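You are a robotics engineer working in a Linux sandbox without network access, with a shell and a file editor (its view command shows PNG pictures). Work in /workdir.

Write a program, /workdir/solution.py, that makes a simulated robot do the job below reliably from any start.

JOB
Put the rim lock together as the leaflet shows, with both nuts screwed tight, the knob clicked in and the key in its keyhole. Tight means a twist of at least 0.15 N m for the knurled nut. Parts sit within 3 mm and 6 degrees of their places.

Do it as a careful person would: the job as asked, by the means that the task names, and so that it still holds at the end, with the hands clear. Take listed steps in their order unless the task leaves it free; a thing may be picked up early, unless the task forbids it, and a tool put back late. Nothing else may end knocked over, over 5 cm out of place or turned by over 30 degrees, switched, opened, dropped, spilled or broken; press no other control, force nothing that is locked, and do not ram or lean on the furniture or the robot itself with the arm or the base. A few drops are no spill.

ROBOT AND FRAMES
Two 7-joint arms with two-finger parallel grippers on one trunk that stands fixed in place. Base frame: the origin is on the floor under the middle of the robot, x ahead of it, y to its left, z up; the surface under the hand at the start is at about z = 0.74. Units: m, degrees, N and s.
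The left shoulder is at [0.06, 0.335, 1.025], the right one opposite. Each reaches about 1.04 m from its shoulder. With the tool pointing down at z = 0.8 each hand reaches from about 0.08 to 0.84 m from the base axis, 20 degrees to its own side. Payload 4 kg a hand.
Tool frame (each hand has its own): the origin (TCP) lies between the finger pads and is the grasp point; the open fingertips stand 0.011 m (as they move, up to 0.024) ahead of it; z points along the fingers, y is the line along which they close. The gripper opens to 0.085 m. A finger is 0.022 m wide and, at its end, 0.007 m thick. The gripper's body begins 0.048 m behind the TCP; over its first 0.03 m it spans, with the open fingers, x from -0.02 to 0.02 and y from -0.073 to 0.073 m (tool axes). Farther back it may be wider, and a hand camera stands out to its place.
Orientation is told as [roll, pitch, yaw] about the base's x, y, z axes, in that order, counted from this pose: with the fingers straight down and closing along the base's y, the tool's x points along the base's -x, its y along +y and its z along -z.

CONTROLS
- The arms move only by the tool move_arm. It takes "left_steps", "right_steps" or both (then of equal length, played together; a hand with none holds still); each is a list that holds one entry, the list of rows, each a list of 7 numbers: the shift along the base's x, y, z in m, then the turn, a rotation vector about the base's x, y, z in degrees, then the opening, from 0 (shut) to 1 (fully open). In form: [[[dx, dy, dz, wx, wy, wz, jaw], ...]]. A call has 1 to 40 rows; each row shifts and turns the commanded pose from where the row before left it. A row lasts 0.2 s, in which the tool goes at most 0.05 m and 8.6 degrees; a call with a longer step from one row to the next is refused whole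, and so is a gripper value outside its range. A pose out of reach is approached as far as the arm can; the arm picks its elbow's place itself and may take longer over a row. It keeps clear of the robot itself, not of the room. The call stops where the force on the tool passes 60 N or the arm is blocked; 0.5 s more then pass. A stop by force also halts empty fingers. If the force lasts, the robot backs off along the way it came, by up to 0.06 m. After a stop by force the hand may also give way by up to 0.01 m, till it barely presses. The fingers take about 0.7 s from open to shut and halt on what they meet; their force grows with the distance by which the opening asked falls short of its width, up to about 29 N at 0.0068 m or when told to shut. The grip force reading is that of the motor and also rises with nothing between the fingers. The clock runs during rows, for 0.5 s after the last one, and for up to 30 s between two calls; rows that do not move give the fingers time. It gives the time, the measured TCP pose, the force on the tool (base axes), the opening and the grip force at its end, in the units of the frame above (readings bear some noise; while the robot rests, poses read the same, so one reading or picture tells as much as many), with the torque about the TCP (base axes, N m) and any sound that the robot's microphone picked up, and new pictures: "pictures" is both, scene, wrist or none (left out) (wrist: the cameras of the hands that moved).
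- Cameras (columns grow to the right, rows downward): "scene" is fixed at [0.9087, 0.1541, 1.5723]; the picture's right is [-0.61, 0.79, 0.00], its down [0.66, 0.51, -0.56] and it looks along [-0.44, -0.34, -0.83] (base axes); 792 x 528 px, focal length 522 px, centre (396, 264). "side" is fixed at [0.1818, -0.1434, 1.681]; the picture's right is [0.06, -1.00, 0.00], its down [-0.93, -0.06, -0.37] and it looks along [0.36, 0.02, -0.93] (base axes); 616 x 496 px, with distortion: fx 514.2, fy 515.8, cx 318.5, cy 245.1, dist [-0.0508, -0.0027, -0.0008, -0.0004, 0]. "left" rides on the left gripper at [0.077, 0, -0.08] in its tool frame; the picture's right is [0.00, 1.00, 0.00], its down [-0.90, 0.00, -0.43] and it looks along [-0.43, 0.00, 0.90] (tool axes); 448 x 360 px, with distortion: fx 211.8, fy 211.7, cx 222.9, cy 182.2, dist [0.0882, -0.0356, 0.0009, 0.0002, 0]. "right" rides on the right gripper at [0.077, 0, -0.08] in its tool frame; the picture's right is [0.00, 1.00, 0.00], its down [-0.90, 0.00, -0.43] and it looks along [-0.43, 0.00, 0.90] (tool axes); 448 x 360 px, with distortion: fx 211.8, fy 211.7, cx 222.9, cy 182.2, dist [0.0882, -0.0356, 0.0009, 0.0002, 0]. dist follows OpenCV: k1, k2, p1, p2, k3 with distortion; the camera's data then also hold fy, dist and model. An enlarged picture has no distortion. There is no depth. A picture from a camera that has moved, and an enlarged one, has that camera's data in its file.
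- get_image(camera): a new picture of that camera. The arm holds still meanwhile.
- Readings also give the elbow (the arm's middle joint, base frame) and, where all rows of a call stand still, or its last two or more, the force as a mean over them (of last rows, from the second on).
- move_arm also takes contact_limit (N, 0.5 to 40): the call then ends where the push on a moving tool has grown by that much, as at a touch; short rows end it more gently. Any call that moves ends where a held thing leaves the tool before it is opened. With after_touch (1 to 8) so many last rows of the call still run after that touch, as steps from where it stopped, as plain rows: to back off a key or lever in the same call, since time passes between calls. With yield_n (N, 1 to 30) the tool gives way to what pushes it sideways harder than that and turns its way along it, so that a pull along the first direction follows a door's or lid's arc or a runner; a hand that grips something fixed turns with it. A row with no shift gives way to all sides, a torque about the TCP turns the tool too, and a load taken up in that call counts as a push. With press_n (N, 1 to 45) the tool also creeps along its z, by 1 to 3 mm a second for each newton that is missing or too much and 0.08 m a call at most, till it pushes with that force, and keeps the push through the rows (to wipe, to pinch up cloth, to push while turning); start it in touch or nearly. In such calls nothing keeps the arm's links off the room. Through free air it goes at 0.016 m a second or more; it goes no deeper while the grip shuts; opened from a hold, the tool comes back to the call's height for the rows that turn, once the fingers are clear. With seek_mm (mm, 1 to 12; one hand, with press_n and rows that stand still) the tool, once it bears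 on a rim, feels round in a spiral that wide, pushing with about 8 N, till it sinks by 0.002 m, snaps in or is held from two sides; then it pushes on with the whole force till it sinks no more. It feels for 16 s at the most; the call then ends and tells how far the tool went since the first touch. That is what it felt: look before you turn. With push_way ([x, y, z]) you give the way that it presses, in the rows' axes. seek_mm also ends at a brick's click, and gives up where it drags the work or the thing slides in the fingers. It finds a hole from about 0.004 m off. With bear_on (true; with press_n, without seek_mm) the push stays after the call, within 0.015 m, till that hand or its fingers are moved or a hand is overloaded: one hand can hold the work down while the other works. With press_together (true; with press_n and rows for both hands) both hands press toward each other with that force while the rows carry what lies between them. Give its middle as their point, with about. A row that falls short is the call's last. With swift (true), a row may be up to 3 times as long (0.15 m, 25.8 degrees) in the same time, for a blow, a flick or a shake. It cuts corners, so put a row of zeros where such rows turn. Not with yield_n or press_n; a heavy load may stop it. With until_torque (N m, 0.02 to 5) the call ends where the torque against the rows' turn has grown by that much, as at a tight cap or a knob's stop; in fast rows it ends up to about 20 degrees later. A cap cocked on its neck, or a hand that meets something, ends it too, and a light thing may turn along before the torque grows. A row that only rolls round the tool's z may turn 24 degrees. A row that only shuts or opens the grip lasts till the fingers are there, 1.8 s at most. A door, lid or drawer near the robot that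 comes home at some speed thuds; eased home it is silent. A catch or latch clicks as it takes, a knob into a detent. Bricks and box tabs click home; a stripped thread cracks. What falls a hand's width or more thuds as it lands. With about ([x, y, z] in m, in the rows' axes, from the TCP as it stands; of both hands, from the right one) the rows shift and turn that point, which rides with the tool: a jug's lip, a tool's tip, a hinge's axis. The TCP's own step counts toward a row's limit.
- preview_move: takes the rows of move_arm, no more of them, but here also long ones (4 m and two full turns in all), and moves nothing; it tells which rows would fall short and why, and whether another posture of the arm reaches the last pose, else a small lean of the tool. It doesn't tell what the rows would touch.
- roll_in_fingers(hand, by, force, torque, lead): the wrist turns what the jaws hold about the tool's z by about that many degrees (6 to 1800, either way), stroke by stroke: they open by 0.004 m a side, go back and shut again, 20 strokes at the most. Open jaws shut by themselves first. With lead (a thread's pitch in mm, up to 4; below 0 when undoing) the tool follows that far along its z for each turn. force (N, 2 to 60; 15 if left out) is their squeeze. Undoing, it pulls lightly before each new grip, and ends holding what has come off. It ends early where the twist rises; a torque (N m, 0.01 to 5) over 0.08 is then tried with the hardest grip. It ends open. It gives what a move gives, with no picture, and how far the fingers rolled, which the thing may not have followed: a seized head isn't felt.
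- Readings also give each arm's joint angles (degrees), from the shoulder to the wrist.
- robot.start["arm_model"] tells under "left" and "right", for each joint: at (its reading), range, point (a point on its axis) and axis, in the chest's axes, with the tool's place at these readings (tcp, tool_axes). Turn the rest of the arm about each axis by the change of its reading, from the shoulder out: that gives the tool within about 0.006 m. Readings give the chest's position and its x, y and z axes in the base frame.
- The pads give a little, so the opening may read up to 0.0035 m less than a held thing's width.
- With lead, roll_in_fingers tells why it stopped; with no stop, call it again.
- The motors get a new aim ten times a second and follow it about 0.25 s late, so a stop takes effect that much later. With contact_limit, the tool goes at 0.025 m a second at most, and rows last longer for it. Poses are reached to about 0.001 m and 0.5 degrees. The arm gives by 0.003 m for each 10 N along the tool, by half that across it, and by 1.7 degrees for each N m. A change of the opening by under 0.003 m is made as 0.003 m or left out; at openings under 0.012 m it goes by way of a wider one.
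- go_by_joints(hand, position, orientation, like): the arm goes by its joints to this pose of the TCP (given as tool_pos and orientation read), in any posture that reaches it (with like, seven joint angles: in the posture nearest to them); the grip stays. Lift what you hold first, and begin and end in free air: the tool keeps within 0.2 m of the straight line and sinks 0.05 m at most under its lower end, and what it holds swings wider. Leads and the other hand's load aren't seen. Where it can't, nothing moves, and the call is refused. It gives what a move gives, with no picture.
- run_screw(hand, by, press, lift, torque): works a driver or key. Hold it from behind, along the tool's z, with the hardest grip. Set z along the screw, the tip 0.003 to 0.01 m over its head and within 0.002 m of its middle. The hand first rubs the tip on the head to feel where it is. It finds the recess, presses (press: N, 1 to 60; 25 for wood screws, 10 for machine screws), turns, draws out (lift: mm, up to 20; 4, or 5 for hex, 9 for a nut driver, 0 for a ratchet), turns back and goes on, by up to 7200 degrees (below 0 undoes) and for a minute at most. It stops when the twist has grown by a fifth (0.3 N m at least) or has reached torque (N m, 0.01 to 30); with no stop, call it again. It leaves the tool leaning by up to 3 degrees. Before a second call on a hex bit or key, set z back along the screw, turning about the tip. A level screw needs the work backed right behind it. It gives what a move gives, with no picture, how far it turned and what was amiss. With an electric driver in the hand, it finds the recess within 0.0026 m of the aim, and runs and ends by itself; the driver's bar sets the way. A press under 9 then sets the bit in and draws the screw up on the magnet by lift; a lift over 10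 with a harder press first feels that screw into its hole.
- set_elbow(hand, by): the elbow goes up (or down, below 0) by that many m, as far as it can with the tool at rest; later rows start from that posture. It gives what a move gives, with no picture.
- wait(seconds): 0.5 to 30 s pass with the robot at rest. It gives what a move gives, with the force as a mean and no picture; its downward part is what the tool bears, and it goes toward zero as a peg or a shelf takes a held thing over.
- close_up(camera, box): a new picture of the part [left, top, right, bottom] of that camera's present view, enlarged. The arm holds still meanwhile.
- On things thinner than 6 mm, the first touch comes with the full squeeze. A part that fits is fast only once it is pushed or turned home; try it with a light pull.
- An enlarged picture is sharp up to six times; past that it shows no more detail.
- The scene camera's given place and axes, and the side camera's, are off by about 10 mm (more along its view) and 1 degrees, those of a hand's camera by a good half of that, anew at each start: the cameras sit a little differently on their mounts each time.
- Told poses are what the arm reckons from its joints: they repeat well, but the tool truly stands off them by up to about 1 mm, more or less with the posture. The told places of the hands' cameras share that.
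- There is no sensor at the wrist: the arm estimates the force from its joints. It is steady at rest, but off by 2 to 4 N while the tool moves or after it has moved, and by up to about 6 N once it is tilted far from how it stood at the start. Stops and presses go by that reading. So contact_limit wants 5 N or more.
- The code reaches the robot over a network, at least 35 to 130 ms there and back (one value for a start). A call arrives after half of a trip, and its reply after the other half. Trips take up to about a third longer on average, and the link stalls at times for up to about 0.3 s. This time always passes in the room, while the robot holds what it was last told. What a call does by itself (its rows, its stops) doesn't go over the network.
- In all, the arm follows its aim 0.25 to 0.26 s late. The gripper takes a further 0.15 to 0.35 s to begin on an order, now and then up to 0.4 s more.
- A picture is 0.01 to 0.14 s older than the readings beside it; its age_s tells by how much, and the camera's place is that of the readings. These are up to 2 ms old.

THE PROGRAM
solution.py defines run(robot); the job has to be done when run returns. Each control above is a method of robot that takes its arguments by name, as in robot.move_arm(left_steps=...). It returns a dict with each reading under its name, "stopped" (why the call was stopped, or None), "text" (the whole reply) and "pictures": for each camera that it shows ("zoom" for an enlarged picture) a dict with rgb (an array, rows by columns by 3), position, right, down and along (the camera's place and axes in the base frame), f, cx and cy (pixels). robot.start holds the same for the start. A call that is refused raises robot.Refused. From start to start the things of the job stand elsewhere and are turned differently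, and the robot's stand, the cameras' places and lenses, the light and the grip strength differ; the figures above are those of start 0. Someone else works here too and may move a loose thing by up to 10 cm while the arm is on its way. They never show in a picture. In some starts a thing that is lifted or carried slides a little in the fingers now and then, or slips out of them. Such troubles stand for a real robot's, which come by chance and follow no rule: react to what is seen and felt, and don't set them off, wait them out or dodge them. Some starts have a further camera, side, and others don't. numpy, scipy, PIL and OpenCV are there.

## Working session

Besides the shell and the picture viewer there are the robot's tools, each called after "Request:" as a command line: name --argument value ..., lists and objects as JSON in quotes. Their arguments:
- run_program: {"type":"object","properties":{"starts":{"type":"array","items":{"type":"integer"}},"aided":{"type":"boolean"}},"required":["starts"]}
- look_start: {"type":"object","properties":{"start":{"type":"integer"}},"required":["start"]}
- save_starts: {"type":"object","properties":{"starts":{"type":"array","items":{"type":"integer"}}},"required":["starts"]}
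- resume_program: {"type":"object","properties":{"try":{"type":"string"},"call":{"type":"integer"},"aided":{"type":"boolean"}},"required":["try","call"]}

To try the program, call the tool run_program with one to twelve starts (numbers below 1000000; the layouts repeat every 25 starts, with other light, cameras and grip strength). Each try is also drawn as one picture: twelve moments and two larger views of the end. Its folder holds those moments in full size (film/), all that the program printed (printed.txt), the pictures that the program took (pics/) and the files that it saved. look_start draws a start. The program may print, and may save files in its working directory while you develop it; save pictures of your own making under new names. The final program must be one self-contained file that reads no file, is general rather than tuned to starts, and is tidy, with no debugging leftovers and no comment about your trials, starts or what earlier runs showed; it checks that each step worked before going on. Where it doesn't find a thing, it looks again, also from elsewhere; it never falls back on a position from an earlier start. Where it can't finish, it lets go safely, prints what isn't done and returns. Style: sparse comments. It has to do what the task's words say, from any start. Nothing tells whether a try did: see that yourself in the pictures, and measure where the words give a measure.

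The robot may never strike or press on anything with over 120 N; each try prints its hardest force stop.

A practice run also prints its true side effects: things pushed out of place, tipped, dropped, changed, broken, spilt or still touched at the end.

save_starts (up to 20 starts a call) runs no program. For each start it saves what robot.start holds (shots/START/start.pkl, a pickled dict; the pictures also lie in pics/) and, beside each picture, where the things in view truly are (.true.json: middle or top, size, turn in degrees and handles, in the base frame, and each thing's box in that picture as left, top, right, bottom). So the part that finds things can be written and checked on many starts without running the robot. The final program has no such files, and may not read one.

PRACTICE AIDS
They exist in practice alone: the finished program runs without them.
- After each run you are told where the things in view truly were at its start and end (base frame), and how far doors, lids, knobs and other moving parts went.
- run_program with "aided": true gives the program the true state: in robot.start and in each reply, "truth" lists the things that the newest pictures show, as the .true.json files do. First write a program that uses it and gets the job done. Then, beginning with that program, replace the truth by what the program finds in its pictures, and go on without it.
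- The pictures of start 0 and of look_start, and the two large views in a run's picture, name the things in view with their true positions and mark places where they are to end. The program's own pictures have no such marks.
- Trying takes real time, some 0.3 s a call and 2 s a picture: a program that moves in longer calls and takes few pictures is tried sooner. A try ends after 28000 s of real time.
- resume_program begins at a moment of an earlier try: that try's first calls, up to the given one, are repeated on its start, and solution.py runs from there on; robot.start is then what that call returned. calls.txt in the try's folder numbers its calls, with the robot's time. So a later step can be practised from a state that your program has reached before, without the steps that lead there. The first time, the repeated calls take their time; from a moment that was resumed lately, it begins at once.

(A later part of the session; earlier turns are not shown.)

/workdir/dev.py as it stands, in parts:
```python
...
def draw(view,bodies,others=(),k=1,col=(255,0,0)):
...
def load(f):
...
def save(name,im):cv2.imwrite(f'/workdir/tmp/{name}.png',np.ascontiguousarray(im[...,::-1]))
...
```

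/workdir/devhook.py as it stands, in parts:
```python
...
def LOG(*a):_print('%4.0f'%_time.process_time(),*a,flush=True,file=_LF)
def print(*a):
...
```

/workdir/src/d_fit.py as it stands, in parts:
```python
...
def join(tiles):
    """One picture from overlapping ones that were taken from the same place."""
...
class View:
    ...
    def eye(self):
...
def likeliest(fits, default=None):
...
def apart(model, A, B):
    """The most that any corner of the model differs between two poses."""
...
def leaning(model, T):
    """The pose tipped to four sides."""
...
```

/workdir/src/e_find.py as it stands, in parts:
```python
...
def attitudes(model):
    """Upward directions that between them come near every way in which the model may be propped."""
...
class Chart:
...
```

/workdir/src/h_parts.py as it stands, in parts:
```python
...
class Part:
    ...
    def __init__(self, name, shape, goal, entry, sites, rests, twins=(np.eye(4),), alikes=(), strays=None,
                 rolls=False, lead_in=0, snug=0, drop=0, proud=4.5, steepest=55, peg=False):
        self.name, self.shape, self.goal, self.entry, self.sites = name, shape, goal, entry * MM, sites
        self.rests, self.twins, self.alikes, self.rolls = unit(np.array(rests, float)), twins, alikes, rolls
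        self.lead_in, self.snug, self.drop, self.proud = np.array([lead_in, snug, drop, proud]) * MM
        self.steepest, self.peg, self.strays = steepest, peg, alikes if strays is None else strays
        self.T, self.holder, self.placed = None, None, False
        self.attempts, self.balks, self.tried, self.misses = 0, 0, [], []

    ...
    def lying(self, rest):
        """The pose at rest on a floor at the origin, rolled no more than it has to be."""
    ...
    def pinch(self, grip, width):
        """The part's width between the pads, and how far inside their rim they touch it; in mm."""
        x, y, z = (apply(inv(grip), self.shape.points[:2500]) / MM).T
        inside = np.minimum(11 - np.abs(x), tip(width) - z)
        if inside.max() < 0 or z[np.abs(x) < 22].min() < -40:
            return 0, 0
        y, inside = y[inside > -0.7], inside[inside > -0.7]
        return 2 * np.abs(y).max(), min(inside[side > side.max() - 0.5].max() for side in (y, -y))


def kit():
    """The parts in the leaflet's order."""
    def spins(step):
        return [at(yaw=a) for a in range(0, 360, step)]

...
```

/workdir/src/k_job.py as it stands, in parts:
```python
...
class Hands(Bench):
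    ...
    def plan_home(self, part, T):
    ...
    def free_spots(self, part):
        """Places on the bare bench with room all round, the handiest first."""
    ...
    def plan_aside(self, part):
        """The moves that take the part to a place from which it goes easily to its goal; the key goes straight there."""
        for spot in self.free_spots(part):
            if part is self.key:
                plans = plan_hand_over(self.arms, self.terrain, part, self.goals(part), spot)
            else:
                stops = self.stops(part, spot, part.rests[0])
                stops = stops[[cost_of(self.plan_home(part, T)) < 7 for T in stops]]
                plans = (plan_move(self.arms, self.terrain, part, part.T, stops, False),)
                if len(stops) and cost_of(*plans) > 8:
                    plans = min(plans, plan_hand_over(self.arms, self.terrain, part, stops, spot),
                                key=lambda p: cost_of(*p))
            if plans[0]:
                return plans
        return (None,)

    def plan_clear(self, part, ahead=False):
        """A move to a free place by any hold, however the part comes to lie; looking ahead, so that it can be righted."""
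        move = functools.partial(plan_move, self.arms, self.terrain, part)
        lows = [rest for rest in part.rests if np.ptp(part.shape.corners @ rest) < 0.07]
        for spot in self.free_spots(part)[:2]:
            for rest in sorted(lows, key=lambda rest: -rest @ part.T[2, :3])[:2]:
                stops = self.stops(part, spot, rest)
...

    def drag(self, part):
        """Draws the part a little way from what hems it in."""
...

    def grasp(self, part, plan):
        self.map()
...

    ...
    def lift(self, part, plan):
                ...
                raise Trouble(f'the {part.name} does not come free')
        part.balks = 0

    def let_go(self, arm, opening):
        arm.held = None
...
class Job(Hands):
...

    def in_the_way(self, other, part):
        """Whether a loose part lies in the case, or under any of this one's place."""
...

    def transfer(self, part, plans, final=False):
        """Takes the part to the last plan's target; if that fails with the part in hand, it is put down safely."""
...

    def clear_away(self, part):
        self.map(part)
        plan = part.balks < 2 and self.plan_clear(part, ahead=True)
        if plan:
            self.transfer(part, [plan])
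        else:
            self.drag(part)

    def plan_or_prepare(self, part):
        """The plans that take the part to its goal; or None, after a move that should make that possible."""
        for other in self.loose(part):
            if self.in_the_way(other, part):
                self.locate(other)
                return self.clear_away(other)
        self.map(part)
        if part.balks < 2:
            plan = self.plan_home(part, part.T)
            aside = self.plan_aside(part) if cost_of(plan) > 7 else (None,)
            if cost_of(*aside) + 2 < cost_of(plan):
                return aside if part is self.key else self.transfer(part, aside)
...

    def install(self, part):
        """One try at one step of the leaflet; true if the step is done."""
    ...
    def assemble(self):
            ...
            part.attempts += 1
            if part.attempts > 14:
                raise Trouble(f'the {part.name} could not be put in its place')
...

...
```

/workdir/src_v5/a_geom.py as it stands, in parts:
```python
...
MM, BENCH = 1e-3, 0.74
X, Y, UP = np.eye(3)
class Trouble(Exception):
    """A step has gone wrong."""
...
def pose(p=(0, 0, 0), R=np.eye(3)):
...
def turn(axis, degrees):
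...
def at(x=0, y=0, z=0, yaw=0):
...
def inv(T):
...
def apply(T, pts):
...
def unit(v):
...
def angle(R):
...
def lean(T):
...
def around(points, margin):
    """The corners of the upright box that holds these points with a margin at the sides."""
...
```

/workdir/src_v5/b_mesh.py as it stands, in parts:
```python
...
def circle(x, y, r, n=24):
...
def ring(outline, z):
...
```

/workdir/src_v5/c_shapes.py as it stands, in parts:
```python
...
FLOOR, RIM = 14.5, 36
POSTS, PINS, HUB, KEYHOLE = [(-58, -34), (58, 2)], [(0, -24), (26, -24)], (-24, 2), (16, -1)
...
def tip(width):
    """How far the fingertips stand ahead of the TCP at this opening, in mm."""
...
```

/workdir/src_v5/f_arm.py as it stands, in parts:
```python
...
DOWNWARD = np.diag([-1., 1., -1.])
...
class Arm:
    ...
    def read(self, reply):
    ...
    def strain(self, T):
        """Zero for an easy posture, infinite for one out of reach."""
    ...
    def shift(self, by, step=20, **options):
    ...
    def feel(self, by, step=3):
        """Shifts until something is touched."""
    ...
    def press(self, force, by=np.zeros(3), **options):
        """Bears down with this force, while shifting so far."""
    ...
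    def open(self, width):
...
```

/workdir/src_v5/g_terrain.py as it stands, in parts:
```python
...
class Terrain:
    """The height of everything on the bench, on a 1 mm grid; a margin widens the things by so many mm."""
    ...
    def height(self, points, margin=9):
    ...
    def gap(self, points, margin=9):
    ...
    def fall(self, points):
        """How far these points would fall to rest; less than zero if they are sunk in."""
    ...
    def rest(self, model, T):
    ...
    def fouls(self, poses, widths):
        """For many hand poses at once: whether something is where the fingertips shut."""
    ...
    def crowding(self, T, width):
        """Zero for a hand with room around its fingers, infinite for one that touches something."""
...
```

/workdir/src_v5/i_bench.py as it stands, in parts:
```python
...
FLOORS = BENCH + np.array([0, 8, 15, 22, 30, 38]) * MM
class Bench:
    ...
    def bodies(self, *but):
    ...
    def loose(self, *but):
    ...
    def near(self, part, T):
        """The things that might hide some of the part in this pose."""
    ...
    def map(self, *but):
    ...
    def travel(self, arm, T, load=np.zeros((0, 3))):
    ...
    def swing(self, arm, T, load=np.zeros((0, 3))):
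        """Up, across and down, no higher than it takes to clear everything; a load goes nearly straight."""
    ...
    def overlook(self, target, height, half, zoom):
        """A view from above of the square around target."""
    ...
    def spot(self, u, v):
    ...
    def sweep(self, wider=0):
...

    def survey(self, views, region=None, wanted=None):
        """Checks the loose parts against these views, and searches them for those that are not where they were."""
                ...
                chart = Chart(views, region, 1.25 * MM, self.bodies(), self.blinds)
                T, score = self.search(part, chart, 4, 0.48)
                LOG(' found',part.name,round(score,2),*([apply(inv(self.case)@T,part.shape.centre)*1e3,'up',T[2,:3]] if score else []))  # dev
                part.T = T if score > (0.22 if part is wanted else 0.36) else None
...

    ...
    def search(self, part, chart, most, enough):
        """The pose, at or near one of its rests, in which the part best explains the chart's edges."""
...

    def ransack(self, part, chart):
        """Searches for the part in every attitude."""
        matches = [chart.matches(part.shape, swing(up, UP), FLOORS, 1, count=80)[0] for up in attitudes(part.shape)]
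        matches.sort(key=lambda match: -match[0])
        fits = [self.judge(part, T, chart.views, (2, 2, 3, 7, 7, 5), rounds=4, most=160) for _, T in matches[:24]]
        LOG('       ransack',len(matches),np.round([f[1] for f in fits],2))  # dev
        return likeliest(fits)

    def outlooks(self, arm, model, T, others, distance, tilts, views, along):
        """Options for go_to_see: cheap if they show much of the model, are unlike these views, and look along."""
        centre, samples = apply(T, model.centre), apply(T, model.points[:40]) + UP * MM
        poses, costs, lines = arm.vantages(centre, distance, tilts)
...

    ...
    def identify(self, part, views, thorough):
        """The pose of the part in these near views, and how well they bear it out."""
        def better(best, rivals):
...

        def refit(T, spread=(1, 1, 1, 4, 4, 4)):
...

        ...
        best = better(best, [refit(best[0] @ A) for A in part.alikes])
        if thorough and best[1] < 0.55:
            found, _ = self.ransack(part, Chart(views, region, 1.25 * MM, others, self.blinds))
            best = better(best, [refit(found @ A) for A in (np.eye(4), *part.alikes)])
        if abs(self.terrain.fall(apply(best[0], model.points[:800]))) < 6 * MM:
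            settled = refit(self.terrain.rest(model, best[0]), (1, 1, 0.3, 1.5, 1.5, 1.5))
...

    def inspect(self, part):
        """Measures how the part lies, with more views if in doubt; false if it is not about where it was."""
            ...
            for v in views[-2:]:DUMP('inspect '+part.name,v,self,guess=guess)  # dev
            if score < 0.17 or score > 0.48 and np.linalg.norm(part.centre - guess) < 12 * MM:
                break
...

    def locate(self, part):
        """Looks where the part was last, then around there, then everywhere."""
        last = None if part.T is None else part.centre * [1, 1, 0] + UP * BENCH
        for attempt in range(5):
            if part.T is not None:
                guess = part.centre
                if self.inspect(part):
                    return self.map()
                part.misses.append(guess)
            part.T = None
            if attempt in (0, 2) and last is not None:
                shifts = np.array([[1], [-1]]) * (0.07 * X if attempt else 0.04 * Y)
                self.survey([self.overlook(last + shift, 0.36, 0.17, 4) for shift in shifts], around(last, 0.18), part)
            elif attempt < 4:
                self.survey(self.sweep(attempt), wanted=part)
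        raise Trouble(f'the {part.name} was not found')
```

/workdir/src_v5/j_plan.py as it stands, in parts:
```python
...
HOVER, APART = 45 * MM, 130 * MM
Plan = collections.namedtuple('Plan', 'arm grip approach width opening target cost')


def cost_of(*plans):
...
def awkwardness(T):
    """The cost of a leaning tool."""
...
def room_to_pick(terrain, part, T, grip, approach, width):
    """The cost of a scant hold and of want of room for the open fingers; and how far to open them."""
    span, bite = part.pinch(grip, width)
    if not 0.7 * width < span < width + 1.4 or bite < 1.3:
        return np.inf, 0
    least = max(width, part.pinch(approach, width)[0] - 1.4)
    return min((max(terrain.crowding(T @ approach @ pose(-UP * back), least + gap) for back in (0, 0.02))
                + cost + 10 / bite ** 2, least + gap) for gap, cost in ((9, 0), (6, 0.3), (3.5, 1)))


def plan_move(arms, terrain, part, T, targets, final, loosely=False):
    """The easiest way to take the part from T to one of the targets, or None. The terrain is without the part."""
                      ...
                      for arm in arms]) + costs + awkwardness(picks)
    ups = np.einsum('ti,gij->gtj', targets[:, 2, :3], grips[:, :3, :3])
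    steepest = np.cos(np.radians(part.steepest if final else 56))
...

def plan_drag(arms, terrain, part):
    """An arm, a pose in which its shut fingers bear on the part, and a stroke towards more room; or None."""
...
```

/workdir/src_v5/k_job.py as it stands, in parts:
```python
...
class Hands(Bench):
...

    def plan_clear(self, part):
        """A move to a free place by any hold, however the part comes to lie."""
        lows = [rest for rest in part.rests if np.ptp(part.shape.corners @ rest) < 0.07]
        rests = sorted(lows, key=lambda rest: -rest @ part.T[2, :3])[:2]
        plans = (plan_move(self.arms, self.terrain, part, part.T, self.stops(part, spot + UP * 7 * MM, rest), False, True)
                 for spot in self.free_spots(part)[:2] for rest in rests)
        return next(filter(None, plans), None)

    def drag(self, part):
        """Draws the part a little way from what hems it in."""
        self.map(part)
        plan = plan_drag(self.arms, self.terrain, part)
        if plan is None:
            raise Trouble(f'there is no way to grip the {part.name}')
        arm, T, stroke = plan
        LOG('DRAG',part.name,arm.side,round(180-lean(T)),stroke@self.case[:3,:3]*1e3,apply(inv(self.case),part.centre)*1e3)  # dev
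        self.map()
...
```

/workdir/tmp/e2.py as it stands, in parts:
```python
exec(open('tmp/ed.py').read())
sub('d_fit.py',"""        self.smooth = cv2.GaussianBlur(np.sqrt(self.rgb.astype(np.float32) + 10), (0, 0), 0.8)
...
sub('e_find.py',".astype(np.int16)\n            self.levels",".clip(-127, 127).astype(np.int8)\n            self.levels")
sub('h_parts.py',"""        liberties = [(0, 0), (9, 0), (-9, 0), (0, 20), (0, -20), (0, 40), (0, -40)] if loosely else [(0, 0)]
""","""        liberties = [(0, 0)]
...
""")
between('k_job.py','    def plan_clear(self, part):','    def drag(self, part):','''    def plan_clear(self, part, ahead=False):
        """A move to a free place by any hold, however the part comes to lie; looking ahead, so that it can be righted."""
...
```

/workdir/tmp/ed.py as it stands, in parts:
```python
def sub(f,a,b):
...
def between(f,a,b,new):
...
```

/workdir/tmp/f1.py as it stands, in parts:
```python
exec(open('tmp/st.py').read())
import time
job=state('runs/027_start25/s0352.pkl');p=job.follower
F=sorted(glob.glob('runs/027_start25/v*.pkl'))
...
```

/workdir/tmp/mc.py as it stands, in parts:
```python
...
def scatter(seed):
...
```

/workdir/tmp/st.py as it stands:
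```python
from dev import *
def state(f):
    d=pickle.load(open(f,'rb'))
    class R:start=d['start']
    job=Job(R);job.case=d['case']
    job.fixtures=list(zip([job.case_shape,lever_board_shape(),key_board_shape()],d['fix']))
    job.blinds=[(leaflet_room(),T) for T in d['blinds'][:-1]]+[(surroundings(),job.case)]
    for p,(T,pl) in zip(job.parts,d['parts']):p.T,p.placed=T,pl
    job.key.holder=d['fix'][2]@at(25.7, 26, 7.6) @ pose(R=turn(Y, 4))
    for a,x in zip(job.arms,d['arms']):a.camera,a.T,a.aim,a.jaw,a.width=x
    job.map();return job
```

```bash
cd /workdir && cat > tmp/e3.py <<'E'
exec(open('tmp/ed.py').read())
between('j_plan.py','def plan_drag(arms, terrain, part):',None,'''def strokes_for(terrain, part):
    """The straight ways in which the part can slide, the best first, each with whether it ends in room for a grip."""
    points = part.points
    sunk = min(terrain.gap(points, 0), 0) - 1.5 * MM
    grips, _, widths, _ = part.grips(part.T)
    sound = [awkwardness(part.T @ grip) < 1.5 and part.holds(grip, width) for grip, width in zip(grips, widths)]
    picks, widths = part.T @ grips[sound], widths[sound] + 4
    options = []
    for way in ring(circle(0, 0, 1), 0):
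        repeats = sum(way @ unit(old) > 0.8 for start, old in part.drags if np.linalg.norm(start - part.centre) < 0.008)
        for stroke in way * np.arange(3, 76, 3)[:, None] * MM:
            if terrain.gap(points + stroke, 0) < sunk:
                break
            free = np.flatnonzero(~terrain.fouls(pose(stroke) @ picks, widths))
            room = sum(terrain.crowding(pose(stroke) @ picks[k], widths[k]) < 9 for k in free[::len(free) // 12 + 1])
            hemmed = sum(np.mean(terrain.height(points + stroke, margin) > points[:, 2] + 2 * MM)
                         for margin in (5, 9, 18, 45))
            options.append((hemmed + 4 * repeats - 2 * np.sqrt(room) + 8 * np.linalg.norm(stroke), stroke, room > 0))
    return [option[1:] for option in sorted(options, key=lambda option: option[0])]


def plan_drag(arms, terrain, part):
    """A way to slide the part with shut fingers, or None."""
    points = part.points
    tops = points[points[:, 2] > points[:, 2].max() - 1.5 * MM]
    top = tops[np.linalg.norm(tops - part.centre, axis=1).argmin()]
    spots = [(0, x, y) for x in (0, -7, 7) for y in (0, -4, 4)] + [(t, -9 * np.sign(t), 0) for t in (-30, -15, 15, 30)]
    poses = np.array([pose(top, turn(UP, yaw) @ DOWNWARD @ turn(Y, tilt)) @ at(-x, -y, -tip(0))
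                      for yaw in range(0, 360, 15) for tilt, x, y in spots])
    for stroke, frees in strokes_for(terrain, part)[:40:2]:
        costs = awkwardness(poses) + np.tile([np.hypot(x, y) / 5 for _, x, y in spots], 24)
        costs += [max(terrain.crowding(pose(step + UP * MM) @ T, 0) for step in np.linspace(0, stroke, 4)) for T in poses]
        costs = costs + [np.maximum(arm.strain(poses), arm.strain(pose(UP * HOVER + stroke) @ poses)) for arm in arms]
        a, k = np.unravel_index(costs.argmin(), costs.shape)
        if np.isfinite(costs[a, k]):
            return Drag(arms[a], poses[k], stroke, frees)
    return None


''')
sub('j_plan.py',"""opening target cost')
""","""opening target cost')
Drag = collections.namedtuple('Drag', 'arm start stroke frees')
""")
sub('j_plan.py',"""    span, bite = part.pinch(grip, width)
    if not 0.7 * width < span < width + 1.4 or bite < 1.3:
        return np.inf, 0
""","""    bite = part.bite(grip, width)
    if not bite:
        return np.inf, 0
""")
sub('j_plan.py',"part.holds(grip, width)","part.bite(grip, width) > 0")
sub('h_parts.py',"""for side in (y, -y))
""","""for side in (y, -y))

    def bite(self, grip, width):
        \"\"\"How far inside their rim the pads hold the part; zero where that is no sound hold.\"\"\"
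        span, depth = self.pinch(grip, width)
        return depth if 0.7 * width < span < width + 1.4 and depth > 1.3 else 0
""")
sub('h_parts.py',"self.attempts, self.balks, self.tried, self.misses = 0, 0, [], []","self.attempts, self.balks, self.tried, self.misses, self.drags = 0, 0, [], [], []")
between('k_job.py','    def drag(self, part):','    def grasp(self, part, plan):','''    def drag(self, part, plan):
        """Draws the part away from what hems it in."""
        arm = plan.arm
        LOG('DRAG',part.name,arm.side,round(180-lean(plan.start)),plan.frees,plan.stroke@self.case[:3,:3]*1e3,apply(inv(self.case),part.centre)*1e3)  # dev
        part.drags.append((part.centre, plan.stroke))
        self.map()
        self.travel(arm, pose(UP * HOVER) @ plan.start)
        arm.open(0)
        arm.shift(UP * (0.012 - HOVER))
        if arm.feel(-UP * 0.02, 2):
            arm.press(5, by=plan.stroke + unit(plan.stroke) * 2 * MM)
            part.T = pose(plan.stroke) @ part.T
        arm.shift(UP * HOVER, 8)
        part.balks, part.tried = 0, []

''')
sub('k_job.py',"        part.balks = 0\n\n    def let_go","        part.balks, part.drags = 0, []\n\n    def let_go")
between('k_job.py','    def in_the_way(self, other, part):','    def transfer(','''    def in_case(self, part):
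        u, v, _ = apply(inv(self.case), part.centre) / MM
        return abs(u) < 73 and abs(v) < 50

    def in_the_way(self, other, part):
        """Whether a loose part lies in the case, or under any of this one's place."""
        room = np.concatenate([apply(self.case @ pose(X * x) @ part.goal, part.shape.points) for x in (0, part.lead_in)])
        return self.in_case(other) or Terrain([(other.shape, other.T)], 0).gap(room, 5) < 2 * MM

''')
between('k_job.py','    def clear_away(self, part):','    def plan_or_prepare(','''    def clear_away(self, part):
        """Takes the part to a free place; if it is hemmed in, slides it, or undoes the last step to make room."""
        self.map(part)
        plan = part.balks < 2 and self.plan_clear(part, ahead=True)
        if plan:
            return self.transfer(part, [plan])
        drag = plan_drag(self.arms, self.terrain, part)
        placed = [p for p in self.parts if p.placed]
        if placed and self.in_case(part) and not self.cover.placed and not (drag and drag.frees and len(part.drags) < 3):
            LOG('TAKE OUT',placed[-1].name)  # dev
            self.map(placed[-1])
            if self.plan_clear(placed[-1]):
                placed[-1].placed, part.drags = False, part.drags[-1:]
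                return self.clear_away(placed[-1])
        if not drag:
            raise Trouble(f'there is no way to grip the {part.name}')
        return self.drag(part, drag)

''')
E
python3 tmp/e3.py; cat > tmp/mc3.py <<'E'
from tmp.mc import *
def simulate(b,p,n=16):
    out=[];b.locate=lambda p:0
    def transfer(p,plans,final=False):
        for q in plans:out.append('%s%s %.0f'%('' if final else '=' if plans[1:] else '~',p.name[:3]+p.name[-3:],q.cost));p.T=q.target
        p.drags=[];b.map(p)
        if not final:p.T=b.terrain.rest(p.shape,p.T)
    def drag(p,plan):
        out.append('DRAG %s %d'%((plan.stroke@b.case[:3,:3]*1e3).round()[:2],plan.frees));p.drags.append((p.centre,plan.stroke));p.T=pose(plan.stroke)@p.T
    b.transfer=transfer;b.drag=drag
    for _ in range(n):
        q=next(q for q in b.parts if not q.placed)
        try:plan=b.plan_or_prepare(q)
        except Trouble as e:out.append('FAIL %s'%e);return out
        if plan:
            transfer(q,plan,final=True);q.T=b.case@q.goal;q.placed=True
            if q is p:return out
    return out+['FAIL loop']
def one(seed,i,k,box):
    r=np.random.default_rng(seed*100+i);b=scatter(seed)
    for p in b.parts[:i]:p.T=b.case@p.goal;p.placed=True
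    p=b.parts[i];b.map(p);inside=box=='in'
    for _ in range(3000):
        u,v=(r.uniform(-70,70),r.uniform(-48,48)) if inside else (r.uniform(-125,120),r.uniform(-80,90))
        p.T=pose(R=turn(UP,r.uniform(0,360)));p.T=pose(b.spot(u,v)+UP*FLOOR*MM*inside,turn(UP,r.uniform(0,360)))@p.lying(p.rests[k])
        if b.terrain.gap(p.points,0)>-2e-4:break
    else:return ['no room']
    return ['(%.0f,%.0f)'%(u,v)]+simulate(b,p)
for seed in range(int(sys.argv[1]),int(sys.argv[2])):
  for i in map(int,sys.argv[4:]):
    K=kit()[i].rests;k=np.random.default_rng([seed,i]).choice(len(K)) if i not in(0,) else 0
    if i==10:k=max(k,1)
    t=time.time();o=one(seed,i,k,sys.argv[3]);print(seed,i,K[k].round(1)+0,' | '.join(o),'%.0fs'%(time.time()-t),flush=True)
E
export OMP_NUM_THREADS=1 OPENBLAS_NUM_THREADS=1; (timeout 560 ./py tmp/mc3.py 0 8 in 4 5 > tmp/o1.txt 2>&1 &  timeout 560 ./py tmp/mc3.py 0 6 out 10 0 1 4 7 9 > tmp/o2.txt 2>&1; wait); cat tmp/o1.txt tmp/o2.txt
```

```text
0 4 [0. 0. 1.] (-35,-23) | DRAG [-6.  6.] 1 | DRAG [0. 3.] 1 | DRAG [-0. -3.] 1 | DRAG [-3.  0.] 0 | DRAG [ 3. -1.] 1 | DRAG [-2.  2.] 0 | DRAG [3. 1.] 1 | DRAG [-2. -2.] 0 | DRAG [ 3. -2.] 1 | DRAG [0. 3.] 1 | DRAG [-0. -3.] 1 | DRAG [-3.  0.] 0 | DRAG [3. 1.] 1 | DRAG [-2. -2.] 0 | DRAG [-2.  2.] 0 | DRAG [ 3. -1.] 0 | FAIL loop 258s
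0 5 [ 0.  0. -1.] (27,2) | ~braver 4 | DRAG [-6.  0.] 0 | DRAG [-2.  2.] 0 | DRAG [ 2. -2.] 0 | DRAG [ 3. -0.] 0 | DRAG [0. 3.] 0 | DRAG [-2. -3.] 0 | DRAG [2. 2.] 0 | DRAG [-6. -2.] 0 | DRAG [-3. -1.] 0 | DRAG [0. 3.] 0 | DRAG [-0. -3.] 0 | DRAG [ 3. -0.] 0 | DRAG [2. 2.] 0 | DRAG [ 2. -2.] 0 | DRAG [-2.  2.] 0 | FAIL loop 107s
1 4 [ 0.  0. -1.] (-36,-17) | DRAG [-3.  0.] 0 | ~braver 14 | =braver 4 | =braver 3 | braver 4 32s
1 5 [ 0.  0. -1.] (-42,-23) | ~braver 4 | DRAG [0. 6.] 0 | DRAG [-0. -3.] 0 | DRAG [-3.  2.] 0 | DRAG [ 3. -1.] 0 | DRAG [-3. -1.] 0 | DRAG [3. 1.] 0 | DRAG [-1.  3.] 0 | DRAG [ 1. -3.] 0 | DRAG [-3.  1.] 0 | DRAG [ 3. -1.] 0 | DRAG [-3. -1.] 0 | DRAG [3. 1.] 0 | DRAG [-1.  3.] 0 | DRAG [ 1. -3.] 0 | DRAG [-3.  1.] 0 | FAIL loop 150s
2 4 [ 0.  0. -1.] (-28,-27) | DRAG [-13.  13.] 1 | =braver 9 | =braver 2 | braver 4 11s
0 10 [0. 1. 0.] (93,-16) | DRAG [ -0. -75.] 1 | dookey 4 | dookey 1 30s
0 0 [1. 0. 0.] (74,75) | ~lating 8 | lating 1 17s
0 1 [ 0. -1.  0.] (-58,-79) | =latolt 8 | =latolt 3 | latolt 2 5s
0 4 [0. 0. 1.] (92,-15) | ~braver 7 | braver 4 6s
0 7 [ 0.  0. -1.] (-34,-79) | =knunut 7 | =knunut 0 | knunut 0 11s
0 9 [1.  0.  0.3] (91,75) | ~doonob 2 | doonob 5 3s
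1 10 [0. 1. 0.] (-101,-4) | ~dookey 19 | dookey 4 | dookey 1 22s
1 0 [1. 0. 0.] (119,86) | lating 3 1s
1 1 [ 0. -1.  0.] (109,54) | ~latolt 5 | =latolt 4 | =latolt 3 | latolt 1 22s
1 4 [ 0.  0. -1.] (62,87) | ~braver 5 | =braver 4 | =braver 3 | braver 4 10s
1 7 [ 0.  0. -1.] (-99,23) | =knunut 6 | =knunut 1 | knunut 0 16s
1 9 [1.  0.  0.3] (-105,84) | ~doonob 2 | doonob 5 2s
2 10 [ 0. -1.  0.] (-87,69) | ~dookey 9 | dookey 4 | dookey 1 9s
2 0 [1. 0. 0.] (94,80) | lating 4 1s
2 1 [0. 1. 0.] (-87,-80) | =latolt 4 | =latolt 3 | latolt 2 7s
2 4 [ 0.  0. -1.] (-50,80) | =braver 6 | =braver 2 | braver 4 3s
2 7 [1. 0. 0.] (37,90) | ~knunut 3 | =knunut 6 | =knunut 2 | knunut 0 66s
2 9 [ 0.  0. -1.] (-105,77) | =doonob 7 | =doonob 0 | doonob 4 15s
3 10 [0. 1. 0.] (-80,87) | ~dookey 11 | dookey 5 | dookey 0 16s
3 0 [1. 0. 0.] (97,78) | lating 4 1s
3 1 [ 0.  0. -1.] (92,45) | =latolt 7 | =latolt 2 | latolt 2 4s
3 4 [0. 0. 1.] (-95,-78) | braver 6 1s
3 7 [1. 0. 0.] (-64,-76) | ~knunut 10 | knunut 0 10s
3 9 [0. 0. 1.] (105,25) | doonob 1 1s
4 10 [ 0. -1.  0.] (-77,89) | dookey 9 | dookey 1 3s
4 0 [1. 0. 0.] (-118,-76) | lating 4 2s
4 1 [0. 1. 0.] (119,-40) | =latolt 5 | =latolt 3 | latolt 2 6s
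4 4 [0. 0. 1.] (-50,87) | braver 6 1s
4 7 [ 0.  0. -1.] (-108,-31) | =knunut 5 | =knunut 1 | knunut 0 20s
4 9 [1.  0.  0.3] (-101,84) | ~doonob 2 | doonob 4 2s
5 10 [0. 1. 0.] (-83,80) | dookey 9 | dookey 1 2s
5 0 [1. 0. 0.] (-100,-23) | ~knunut 3 | lating 8 24s
5 1 [0. 0. 1.] (-106,34) | ~knunut 3 | latolt 4 7s
5 4 [ 0.  0. -1.] (-122,-76) | ~knunut 3 | =braver 7 | =braver 2 | braver 4 13s
5 7 [0. 0. 1.] (98,60) | FAIL there is no way to grip the knurled nut 12s
5 9 [ 0.  0. -1.] (23,90) | =doonob 8 | =doonob 0 | doonob 5 8s
```

```bash
cd /workdir && cat > tmp/e4.py <<'E'
exec(open('tmp/ed.py').read())
sub('j_plan.py',"((9, 0), (6, 0.3), (3.5, 1))","((9, 0), (6, 0.3), (3.5, 1), (2, 5))")
between('j_plan.py','def plan_move(','    ups = np.einsum','''def pick_costs(arms, terrain, T, grips, approaches, widths, costs):
    """What each of these holds on a part at T costs for each arm; infinite where it is plainly of no use."""
    picks = T @ approaches
    costs = np.where(terrain.fouls(T @ grips, widths) | terrain.fouls(picks, widths + 2), np.inf, costs)
    return np.array([np.maximum(arm.strain(picks), arm.strain(picks @ pose(-UP * HOVER))) + 0.3 * arm.parked
                     for arm in arms]) + costs + awkwardness(picks)


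def can_grip(arms, terrain, part):
    holds = part.grips(part.T, loosely=True)
    usable = np.isfinite(pick_costs(arms, terrain, part.T, *holds)).any(0) if len(holds[0]) else []
    return any(np.isfinite(room_to_pick(terrain, part, part.T, *hold)[0])
               for hold in itertools.compress(zip(*holds[:3]), usable))


def plan_move(arms, terrain, part, T, targets, final, loosely=False):
    """The easiest way to take the part from T to one of the targets, or None. The terrain is without the part."""
    grips, approaches, widths, costs = part.grips(T, loosely)
    if not len(grips):
        return None
    picks, costs = T @ approaches, pick_costs(arms, terrain, T, grips, approaches, widths, costs)
''')
sub('j_plan.py',"def strokes_for(terrain, part):","def strokes_for(arms, terrain, part):")
sub('j_plan.py',"strokes_for(terrain, part)[:40:2]","strokes_for(arms, terrain, part)[:40:2]")
sub('j_plan.py',"""    sound = [awkwardness(part.T @ grip) < 1.5 and part.bite(grip, width) > 0 for grip, width in zip(grips, widths)]
    picks, widths = part.T @ grips[sound], widths[sound] + 4
""","""    sound = [k for k, T in enumerate(part.T @ grips) if awkwardness(T) < 1.5 and part.bite(grips[k], widths[k])
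             and min(arm.strain(T @ pose(-UP * HOVER)) + arm.strain(T) for arm in arms) < 9]
    picks, widths = part.T @ grips[sound], widths[sound] + 5
""")
between('k_job.py','    def clear_away(self, part):','    def install(','''    def hindrance(self, part):
        """A neighbour of the part that can be lifted away, if possible one whose going frees it; or None."""
        def gap(other):
            return np.linalg.norm(other.points[:150, None] - part.points[:150], axis=2).min()

        unpick = self.in_case(part) and not self.cover.placed
        others = self.loose(part) + [p for p in self.parts if p.placed and unpick]
        movable = []
        for other in sorted((p for p in others if gap(p) < 0.035), key=lambda p: gap(p) + 0.035 * p.placed):
            self.map(other)
            if self.terrain.fall(other.points) > -3.5 * MM and can_grip(self.arms, self.terrain, other):
                self.map(part, other)
                if can_grip(self.arms, self.terrain, part):
                    return other
                movable.append(other)
        return movable[0] if movable else None

    def clear_away(self, part, may_make_room=True):
        """Takes the part to a free place; if it is hemmed in, slides it, or takes away a neighbour."""
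        self.map(part)
        plan = part.balks < 2 and can_grip(self.arms, self.terrain, part) and self.plan_clear(part)
        if plan:
            return self.transfer(part, [plan])
        drag = plan_drag(self.arms, self.terrain, part)
        if may_make_room and not (drag and drag.frees and len(part.drags) < 3):
            other = self.hindrance(part)
            if other:
                LOG('TAKE OUT',other.name)  # dev
                other.placed, part.balks, part.drags = False, 0, part.drags[-1:]
                self.locate(other)
                return self.clear_away(other, may_make_room=False)
        if not drag:
            raise Trouble(f'there is no way to grip the {part.name}')
        return self.drag(part, drag)

    def plan_or_prepare(self, part):
        """The plans that take the part to its goal; or None, after a move that should make that possible."""
        for other in self.loose(part)[::-1]:
            if self.in_the_way(other, part):
                self.locate(other)
                return self.clear_away(other)
        self.map(part)
        if part.balks < 2:
            plan = self.plan_home(part, part.T)
            aside = self.plan_aside(part) if cost_of(plan) > 7 else (None,)
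            if cost_of(*aside) + 2 < cost_of(plan):
                return aside if part is self.key else self.transfer(part, aside)
            if plan:
                return (plan,)
        return self.clear_away(part)

''')
between('k_job.py','    def plan_clear(self, part, ahead=False):','    def drag(self, part, plan):','''    def plan_clear(self, part):
        """A move to a free place by any hold, however the part comes to lie; if it can be, so that it is easily righted."""
        move = functools.partial(plan_move, self.arms, self.terrain, part)
        lows = [rest for rest in part.rests if np.ptp(part.shape.corners @ rest) < 0.07]
        for spot in self.free_spots(part):
            righted = self.stops(part, spot, part.rests[0])
            for rest in sorted(lows, key=lambda rest: -rest @ part.T[2, :3])[:2]:
                stops = self.stops(part, spot, rest)
                stops = stops[[apart(part.shape, T, part.T) > 1.5 * part.shape.radius for T in stops]]
                plan = move(part.T, pose(UP * 7 * MM) @ stops, False, True)
                if plan:
                    stops = stops[[cost_of(move(T, righted, False)) < 10 for T in stops]]
                    return move(part.T, pose(UP * 7 * MM) @ stops, False, True) or plan
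        return None

''')
E
python3 tmp/e4.py; export OMP_NUM_THREADS=1 OPENBLAS_NUM_THREADS=1; (timeout 560 ./py tmp/mc3.py 0 8 in 4 5 > tmp/o1.txt 2>&1 &  (./py tmp/mc3.py 5 6 out 7; timeout 500 ./py tmp/mc3.py 0 6 in 0 1 2 3) > tmp/o2.txt 2>&1; wait); cat tmp/o1.txt tmp/o2.txt
```

```text
0 4 [0. 0. 1.] (-35,-23) | ~deaolt 8 | ~braver 11 | deaolt 3 | braver 4 17s
0 5 [ 0.  0. -1.] (27,2) | ~braver 4 | ~latolt 2 | DRAG [ 5. 17.] 1 | ~bluver 3 | latolt 1 | braver 4 | =bluver 4 | =bluver 3 | bluver 4 30s
1 4 [ 0.  0. -1.] (-36,-17) | ~folwer 2 | ~braver 4 | folwer 2 | =braver 4 | =braver 3 | braver 4 21s
1 5 [ 0.  0. -1.] (-42,-23) | ~folwer 2 | ~bluver 4 | folwer 2 | =bluver 4 | =bluver 3 | bluver 4 22s
2 4 [ 0.  0. -1.] (-28,-27) | DRAG [-13.  13.] 1 | =braver 9 | =braver 2 | braver 4 7s
2 5 [ 0.  0. -1.] (-50,-14) | ~bluver 14 | =bluver 4 | =bluver 3 | bluver 4 9s
3 4 [0. 0. 1.] (27,7) | ~latolt 4 | ~braver 5 | latolt 2 | braver 4 16s
3 5 [0. 0. 1.] (-35,-18) | ~bluver 16 | bluver 4 5s
4 4 [0. 0. 1.] (-36,-18) | ~folwer 2 | ~braver 7 | folwer 2 | braver 4 19s
4 5 [0. 0. 1.] (24,9) | ~latolt 3 | ~bluver 7 | latolt 1 | bluver 4 13s
5 4 [ 0.  0. -1.] (25,-0) | ~knunut 3 | ~latolt 3 | DRAG [-8.  8.] 1 | ~braver 3 | latolt 1 | =braver 6 | =braver 2 | braver 4 26s
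5 5 [ 0.  0. -1.] (15,2) | ~knunut 3 | ~folwer 2 | ~bluver 8 | folwer 2 | =bluver 6 | =bluver 2 | bluver 4 35s
6 4 [0. 0. 1.] (-46,-20) | ~deaolt 8 | ~braver 10 | deaolt 3 | braver 4 23s
6 5 [0. 0. 1.] (-53,-7) | ~latolt 2 | ~lating 16 | ~folwer 2 | DRAG [15. -0.] 1 | ~bluver 3 | =lating 6 | =lating 4 | lating 2 | latolt 1 | folwer 2 | bluver 4 83s
7 4 [ 0.  0. -1.] (-40,-16) | ~braver 14 | =braver 4 | =braver 3 | braver 4 11s
7 5 [ 0.  0. -1.] (-39,-19) | ~bluver 12 | =bluver 4 | =bluver 3 | bluver 4 7s
5 7 [0. 0. 1.] (98,60) | FAIL there is no way to grip the knurled nut 16s
0 0 [1. 0. 0.] (44,40) | ~lating 14 | lating 1 46s
0 1 [ 0. -1.  0.] (65,22) | =latolt 8 | =latolt 0 | latolt 2 5s
0 2 [ 0.  0. -1.] (-33,-19) | =folwer 5 | =folwer 1 | folwer 2 11s
0 3 [ 0. -1.  0.] (49,-10) | =deaolt 7 | =deaolt 3 | deaolt 4 5s
1 0 [1. 0. 0.] (18,8) | lating 3 1s
1 1 [ 0. -1.  0.] (1,-12) | =latolt 7 | =latolt 3 | latolt 1 6s
1 2 [-0.9 -0.3  0. ] (26,-3) | ~folwer 11 | folwer 2 12s
1 3 [0. 1. 0.] (6,-12) | ~deaolt 9 | =deaolt 3 | =deaolt 2 | deaolt 4 14s
2 0 [1. 0. 0.] (10,5) | lating 4 2s
2 1 [0. 1. 0.] (62,-19) | =latolt 15 | =latolt 3 | latolt 2 8s
2 2 [-0.9 -0.3  0. ] (-22,-5) | ~folwer 11 | folwer 2 13s
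2 3 [ 0.1  0.  -1. ] (-21,-22) | =deaolt 15 | =deaolt 0 | deaolt 4 6s
3 0 [1. 0. 0.] (24,6) | lating 3 1s
3 1 [ 0.  0. -1.] (48,-17) | =latolt 7 | =latolt 2 | latolt 2 7s
3 2 [ 0.  0. -1.] (-43,-24) | ~folwer 3 | =folwer 5 | =folwer 2 | folwer 2 35s
3 3 [0. 1. 0.] (3,-15) | =deaolt 4 | =deaolt 3 | deaolt 4 5s
4 0 [1. 0. 0.] (-42,11) | lating 7 1s
4 1 [0. 1. 0.] (8,17) | =latolt 3 | =latolt 3 | latolt 2 7s
4 2 [ 0.9 -0.3  0. ] (-40,-25) | ~folwer 10 | folwer 2 11s
4 3 [0. 0. 1.] (15,-26) | deaolt 8 4s
5 0 [1. 0. 0.] (8,3) | ~knunut 3 | lating 4 13s
5 1 [0. 0. 1.] (61,15) | ~knunut 3 | ~latolt 4 | latolt 1 17s
5 2 [ 0.  0. -1.] (15,-7) | ~knunut 3 | =folwer 9 | =folwer 1 | folwer 2 22s
5 3 [ 0.1  0.  -1. ] (-25,-31) | DRAG [-2.  9.] 1 | DRAG [6. 2.] 1 | ~knunut 6 | DRAG [0. 6.] 1 | =deaolt 7 | =deaolt 1 | deaolt 4 37s
```

```bash
cd /workdir && export OMP_NUM_THREADS=1 OPENBLAS_NUM_THREADS=1; cat > tmp/f2.py <<'E'
from tmp.mc import *
b=scatter(5)
for p in b.parts[:7]:p.T=b.case@p.goal;p.placed=True
for p in b.parts[7:]:print(p.name,apply(inv(b.case),p.centre)*1e3)
print(b.case[:3,3],apply(inv(b.case),b.blinds[0][1][:3,3]))
p=b.parts[7];p.T=pose(b.spot(98,60))@p.lying(UP);b.map(p)
print(can_grip(b.arms,b.terrain,p),strokes_for(b.arms,b.terrain,p)[:3],plan_drag(b.arms,b.terrain,p))
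E
./py tmp/f2.py
```

```text
knurled nut [88.506 91.327  6.45 ]
knurled nut [-53.537  -9.26   20.95 ]
door knob [  14.366 -136.906   14.987]
door key [193.801  28.009  43.093]
[ 0.657 -0.09   0.74 ] [-0.096  0.137 -0.   ]
True [(array([ 0.026, -0.015,  0.   ]), True), (array([ 0.039, -0.023,  0.   ]), True), (array([ 0.042, -0.024,  0.   ]), True)] Drag(arm=<dev.Arm object at 0x7f961e446d50>, start=array([[-0.5  , -0.866,  0.   ,  0.72 ],
       [-0.866,  0.5  ,  0.   , -0.19 ],
       [ 0.   ,  0.   , -1.   ,  0.776],
       [ 0.   ,  0.   ,  0.   ,  1.   ]]), stroke=array([ 0.026, -0.015,  0.   ]), frees=True)
```

```bash
cd /workdir && export OMP_NUM_THREADS=1 OPENBLAS_NUM_THREADS=1; cat > tmp/f3.py <<'E'
exec(open('tmp/st.py').read())
import time
R='runs/027_start25';job=state(R+'/s1093.pkl');p=job.key;T0=p.T
print('guess',apply(inv(job.case),p.centre)*1e3)
def rep(tag,T,s):print(tag,round(s,2),apply(inv(job.case),apply(T,p.shape.centre))*1e3,T[2,:3],'%.0fs'%(time.process_time()-t0),flush=True)
job.map(p)
V=[load(f'{R}/v{i}.pkl') for i in (155,156)]
t0=time.process_time();rep('close',*job.ransack(p,Chart(V,around(p.points,0.025),1.25*MM,job.near(p,p.T),job.blinds)))
last=p.centre*[1,1,0]+UP*BENCH;p.T=None
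V=[load(f'{R}/v{i}.pkl') for i in (159,160)]
t0=time.process_time();rep('local',*job.ransack(p,Chart(V,around(last,0.18),1.25*MM,job.bodies(),job.blinds)))
t0=time.process_time();rep('local2',*job.ransack(p,Chart(V,around(last,0.18),2*MM,job.bodies(),job.blinds)))
V=[load(f'{R}/v{i}.pkl') for i in range(163,169)]
t0=time.process_time();rep('all',*job.ransack(p,Chart(V,np.array([job.spot(u, v) for u in (-340, 360) for v in (-290, 240)]),2*MM,job.bodies(),job.blinds)))
E
./py tmp/f3.py
```

```text
guess [102.205  17.577  37.566]
       ransack 87 [0.2  0.23 0.32 0.19 0.26 0.2  0.29 0.15 0.17 0.16 0.22 0.1  0.15 0.07 0.2  0.15 0.21 0.13 0.19 0.22 0.12 0.13 0.25 0.38]
close 0.38 [88.967 26.595 26.502] [-0.039 -0.688  0.724] 19s
       ransack 87 [0.2  0.29 0.19 0.23 0.21 0.27 0.33 0.15 0.24 0.19 0.51 0.28 0.12 0.17 0.35 0.13 0.21 0.31 0.2  0.17 0.36 0.26 0.22 0.13]
local 0.51 [89.05  26.167 29.848] [-0.203 -0.67   0.714] 146s
       ransack 87 [0.25 0.24 0.18 0.15 0.26 0.15 0.35 0.22 0.17 0.13 0.32 0.28 0.16 0.18 0.17 0.14 0.22 0.21 0.24 0.23 0.24 0.19 0.29 0.11]
local2 0.35 [234.085  11.924  31.751] [-0.619  0.006  0.785] 29s
       ransack 87 [0.07 0.07 0.09 0.07 0.18 0.15 0.24 0.08 0.06 0.18 0.08 0.07 0.18 0.06 0.23 0.08 0.23 0.   0.29 0.16 0.06 0.07 0.07 0.2 ]
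all 0.29 [ 97.793 162.199  35.076] [ 0.176 -0.27   0.947] 71s
```

```bash
cd /workdir && cat > tmp/e5.py <<'E'
exec(open('tmp/ed.py').read())
between('i_bench.py','    def ransack(self, part, chart):','    def outlooks(','''    def ransack(self, part, chart):
        """Searches for the part in every attitude."""
        def judge(T):
            return self.judge(part, T, chart.views, (2, 2, 3, 7, 7, 5), rounds=4, most=160)

        matches = [chart.matches(part.shape, swing(up, UP), FLOORS, 1, count=80)[0] for up in attitudes(part.shape)]
        fits = sorted((judge(T) for _, T in sorted(matches, key=lambda m: -m[0])[:64]), key=lambda f: -f[1])[:3]
        LOG('       ransack',len(matches),np.round([f[1] for f in fits],2))  # dev
        return likeliest(fits + [judge(L) for T, _ in fits for L in leaning(part.shape, T) + [T @ A for A in part.alikes]])

''')
sub('i_bench.py',"""        if thorough and best[1] < 0.55:
            found, _ = self.ransack(part, Chart(views, region, 1.25 * MM, others, self.blinds))
            best = better(best, [refit(found @ A) for A in (np.eye(4), *part.alikes)])
""","""        if best[1] < (0.55 if thorough else 0.36):
            found, _ = self.ransack(part, Chart(views, region, 1.25 * MM, others, self.blinds))
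            best = better(best, [refit(found)])
""")
sub('i_bench.py',"""        if part is self.key:
            guesses""","""        if part is self.key and np.linalg.norm(part.centre - self.spot(*KEYHOLE)) < 0.07:
            guesses""")
sub('i_bench.py',"if score < 0.17 or score > 0.48","if score < 0.27 or score > 0.48")
sub('i_bench.py',"def survey(self, views, region=None, wanted=None):","def survey(self, views, region=None, wanted=None, propped=False):")
sub('i_bench.py',"""                T, score = self.search(part, chart, 4, 0.48)
""","""                T, score = self.ransack(part, chart) if propped and part is wanted else self.search(part, chart, 4, 0.48)
""")
between('i_bench.py','    def locate(self, part):',None,'''    def locate(self, part):
        """Looks where the part was last, then around there, then everywhere."""
        if part.T is not None:
            part.last = part.centre * [1, 1, 0] + UP * BENCH
        for attempt in range(6):
            if part.T is not None:
                guess = part.centre
                if self.inspect(part):
                    return self.map()
                part.misses.append(guess)
            part.T = None
            if attempt in (0, 2, 3) and part.last is not None:
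                shifts = np.array([[1], [-1]]) * (0.07 * X if attempt == 2 else 0.04 * Y)
                views = [self.overlook(part.last + shift, 0.36, 0.17, 4) for shift in shifts]
                self.survey(views, around(part.last, 0.11 if attempt == 2 else 0.18), part, propped=attempt == 2)
            elif attempt < 5:
                self.survey(self.sweep(attempt), wanted=part)
        raise Trouble(f'the {part.name} was not found')


''')
sub('h_parts.py',"self.T, self.holder, self.placed = None, None, False","self.T, self.last, self.holder, self.placed = None, None, None, False")
sub('k_job.py',"part.attempts > 14","part.attempts > 20")
E
python3 tmp/e5.py; export OMP_NUM_THREADS=1 OPENBLAS_NUM_THREADS=1; cat > tmp/f3.py <<'E'
exec(open('tmp/st.py').read())
import time
R='runs/027_start25';job=state(R+'/s1093.pkl');p=job.key;T0=p.T
def rep(tag,T,s):print(tag,round(s,2),apply(inv(job.case),apply(T,p.shape.centre))*1e3,T[2,:3],'%.0fs'%(time.process_time()-t0),flush=True)
job.map(p)
V=[load(f'{R}/v{i}.pkl') for i in (155,156)]
t0=time.process_time();T,s=job.identify(p,V,False);rep('close',T,s)
save('a',np.hstack([cv2.resize(draw(v,[(p.shape,T)],k=1.5),(672,540)) for v in V]))
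p.T=T;print(job.plan_home(p,T));print(job.plan_aside(p));
last=apply(T0,p.shape.centre)*[1,1,0]+UP*BENCH;p.T=None
V=[load(f'{R}/v{i}.pkl') for i in (159,160)]
t0=time.process_time();rep('local',*job.ransack(p,Chart(V,around(last,0.11),1.25*MM,job.bodies(),job.blinds)))
E
./py tmp/f3.py | cut -c1-200 | grep -v "^   *\["
```

```text
       0 0 [0.07 0.1 ] 0.1
       0 1 [0.08 0.05] 0.09
       0 2 [0.08 0.11] 0.11
       22 0 [0.07 0.08] 0.08
       22 1 [0.15 0.18] 0.22
       22 2 [0.16 0.13] 0.18
       ransack 87 [0.49 0.38 0.32]
close 0.53 [89.089 26.291 26.921] [-0.197 -0.684  0.703] 31s
None
(None,)
       ransack 87 [0.51 0.41 0.38]
local 0.51 [89.111 26.118 29.61 ] [-0.206 -0.67   0.713] 69s
```

View /workdir/tmp/a.png

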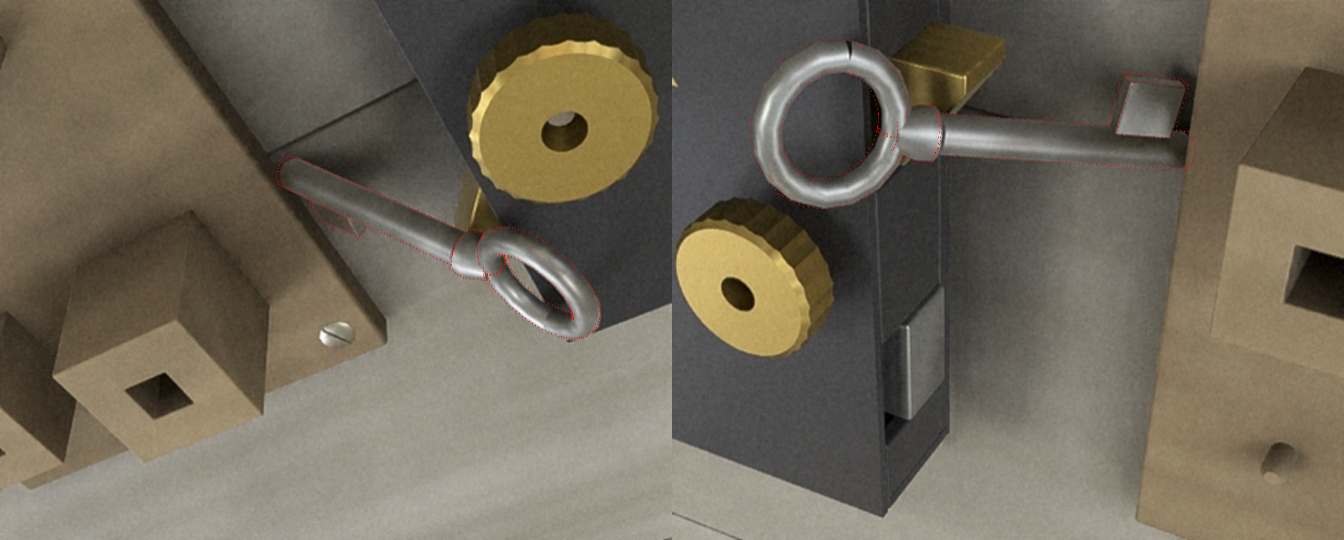

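```bash
cd /workdir && export OMP_NUM_THREADS=1 OPENBLAS_NUM_THREADS=1; cat > tmp/f4.py <<'E'
exec(open('tmp/st.py').read())
import time
R='runs/027_start25';job=state(R+'/s1093.pkl');p=job.key
job.map(p)
V=[load(f'{R}/v{i}.pkl') for i in (155,156)]
import os
if os.path.exists('tmp/T25.npy'):p.T=np.load('tmp/T25.npy')
else:p.T,s=job.identify(p,V,False);np.save('tmp/T25.npy',p.T)
print(can_grip(job.arms,job.terrain,p))
q=job.plan_clear(p)
if q:print(q.arm.side,round(q.cost,1),'open',q.width,round(q.opening,1),'tilts',round(180-lean(p.T@q.approach)),round(180-lean(q.target@q.grip)),'skew',round(angle(inv(q.grip)@q.approach)),'tip',apply(q.grip,UP*tip(q.width)*MM)*1e3,q.target[2,:3])
d=plan_drag(job.arms,job.terrain,p);print(d and (d.stroke@job.case[:3,:3]*1e3,d.frees))
E
./py tmp/f4.py | cut -c1-200 | grep -v "^    "
```

```text
True
right 5.8 open 6.0 15.0 tilts 8 45 skew 0 tip [-0.2   -2.271 22.794] [-0. -1.  0.]
(array([ 0.052, 75.   , -0.   ]), True)
```

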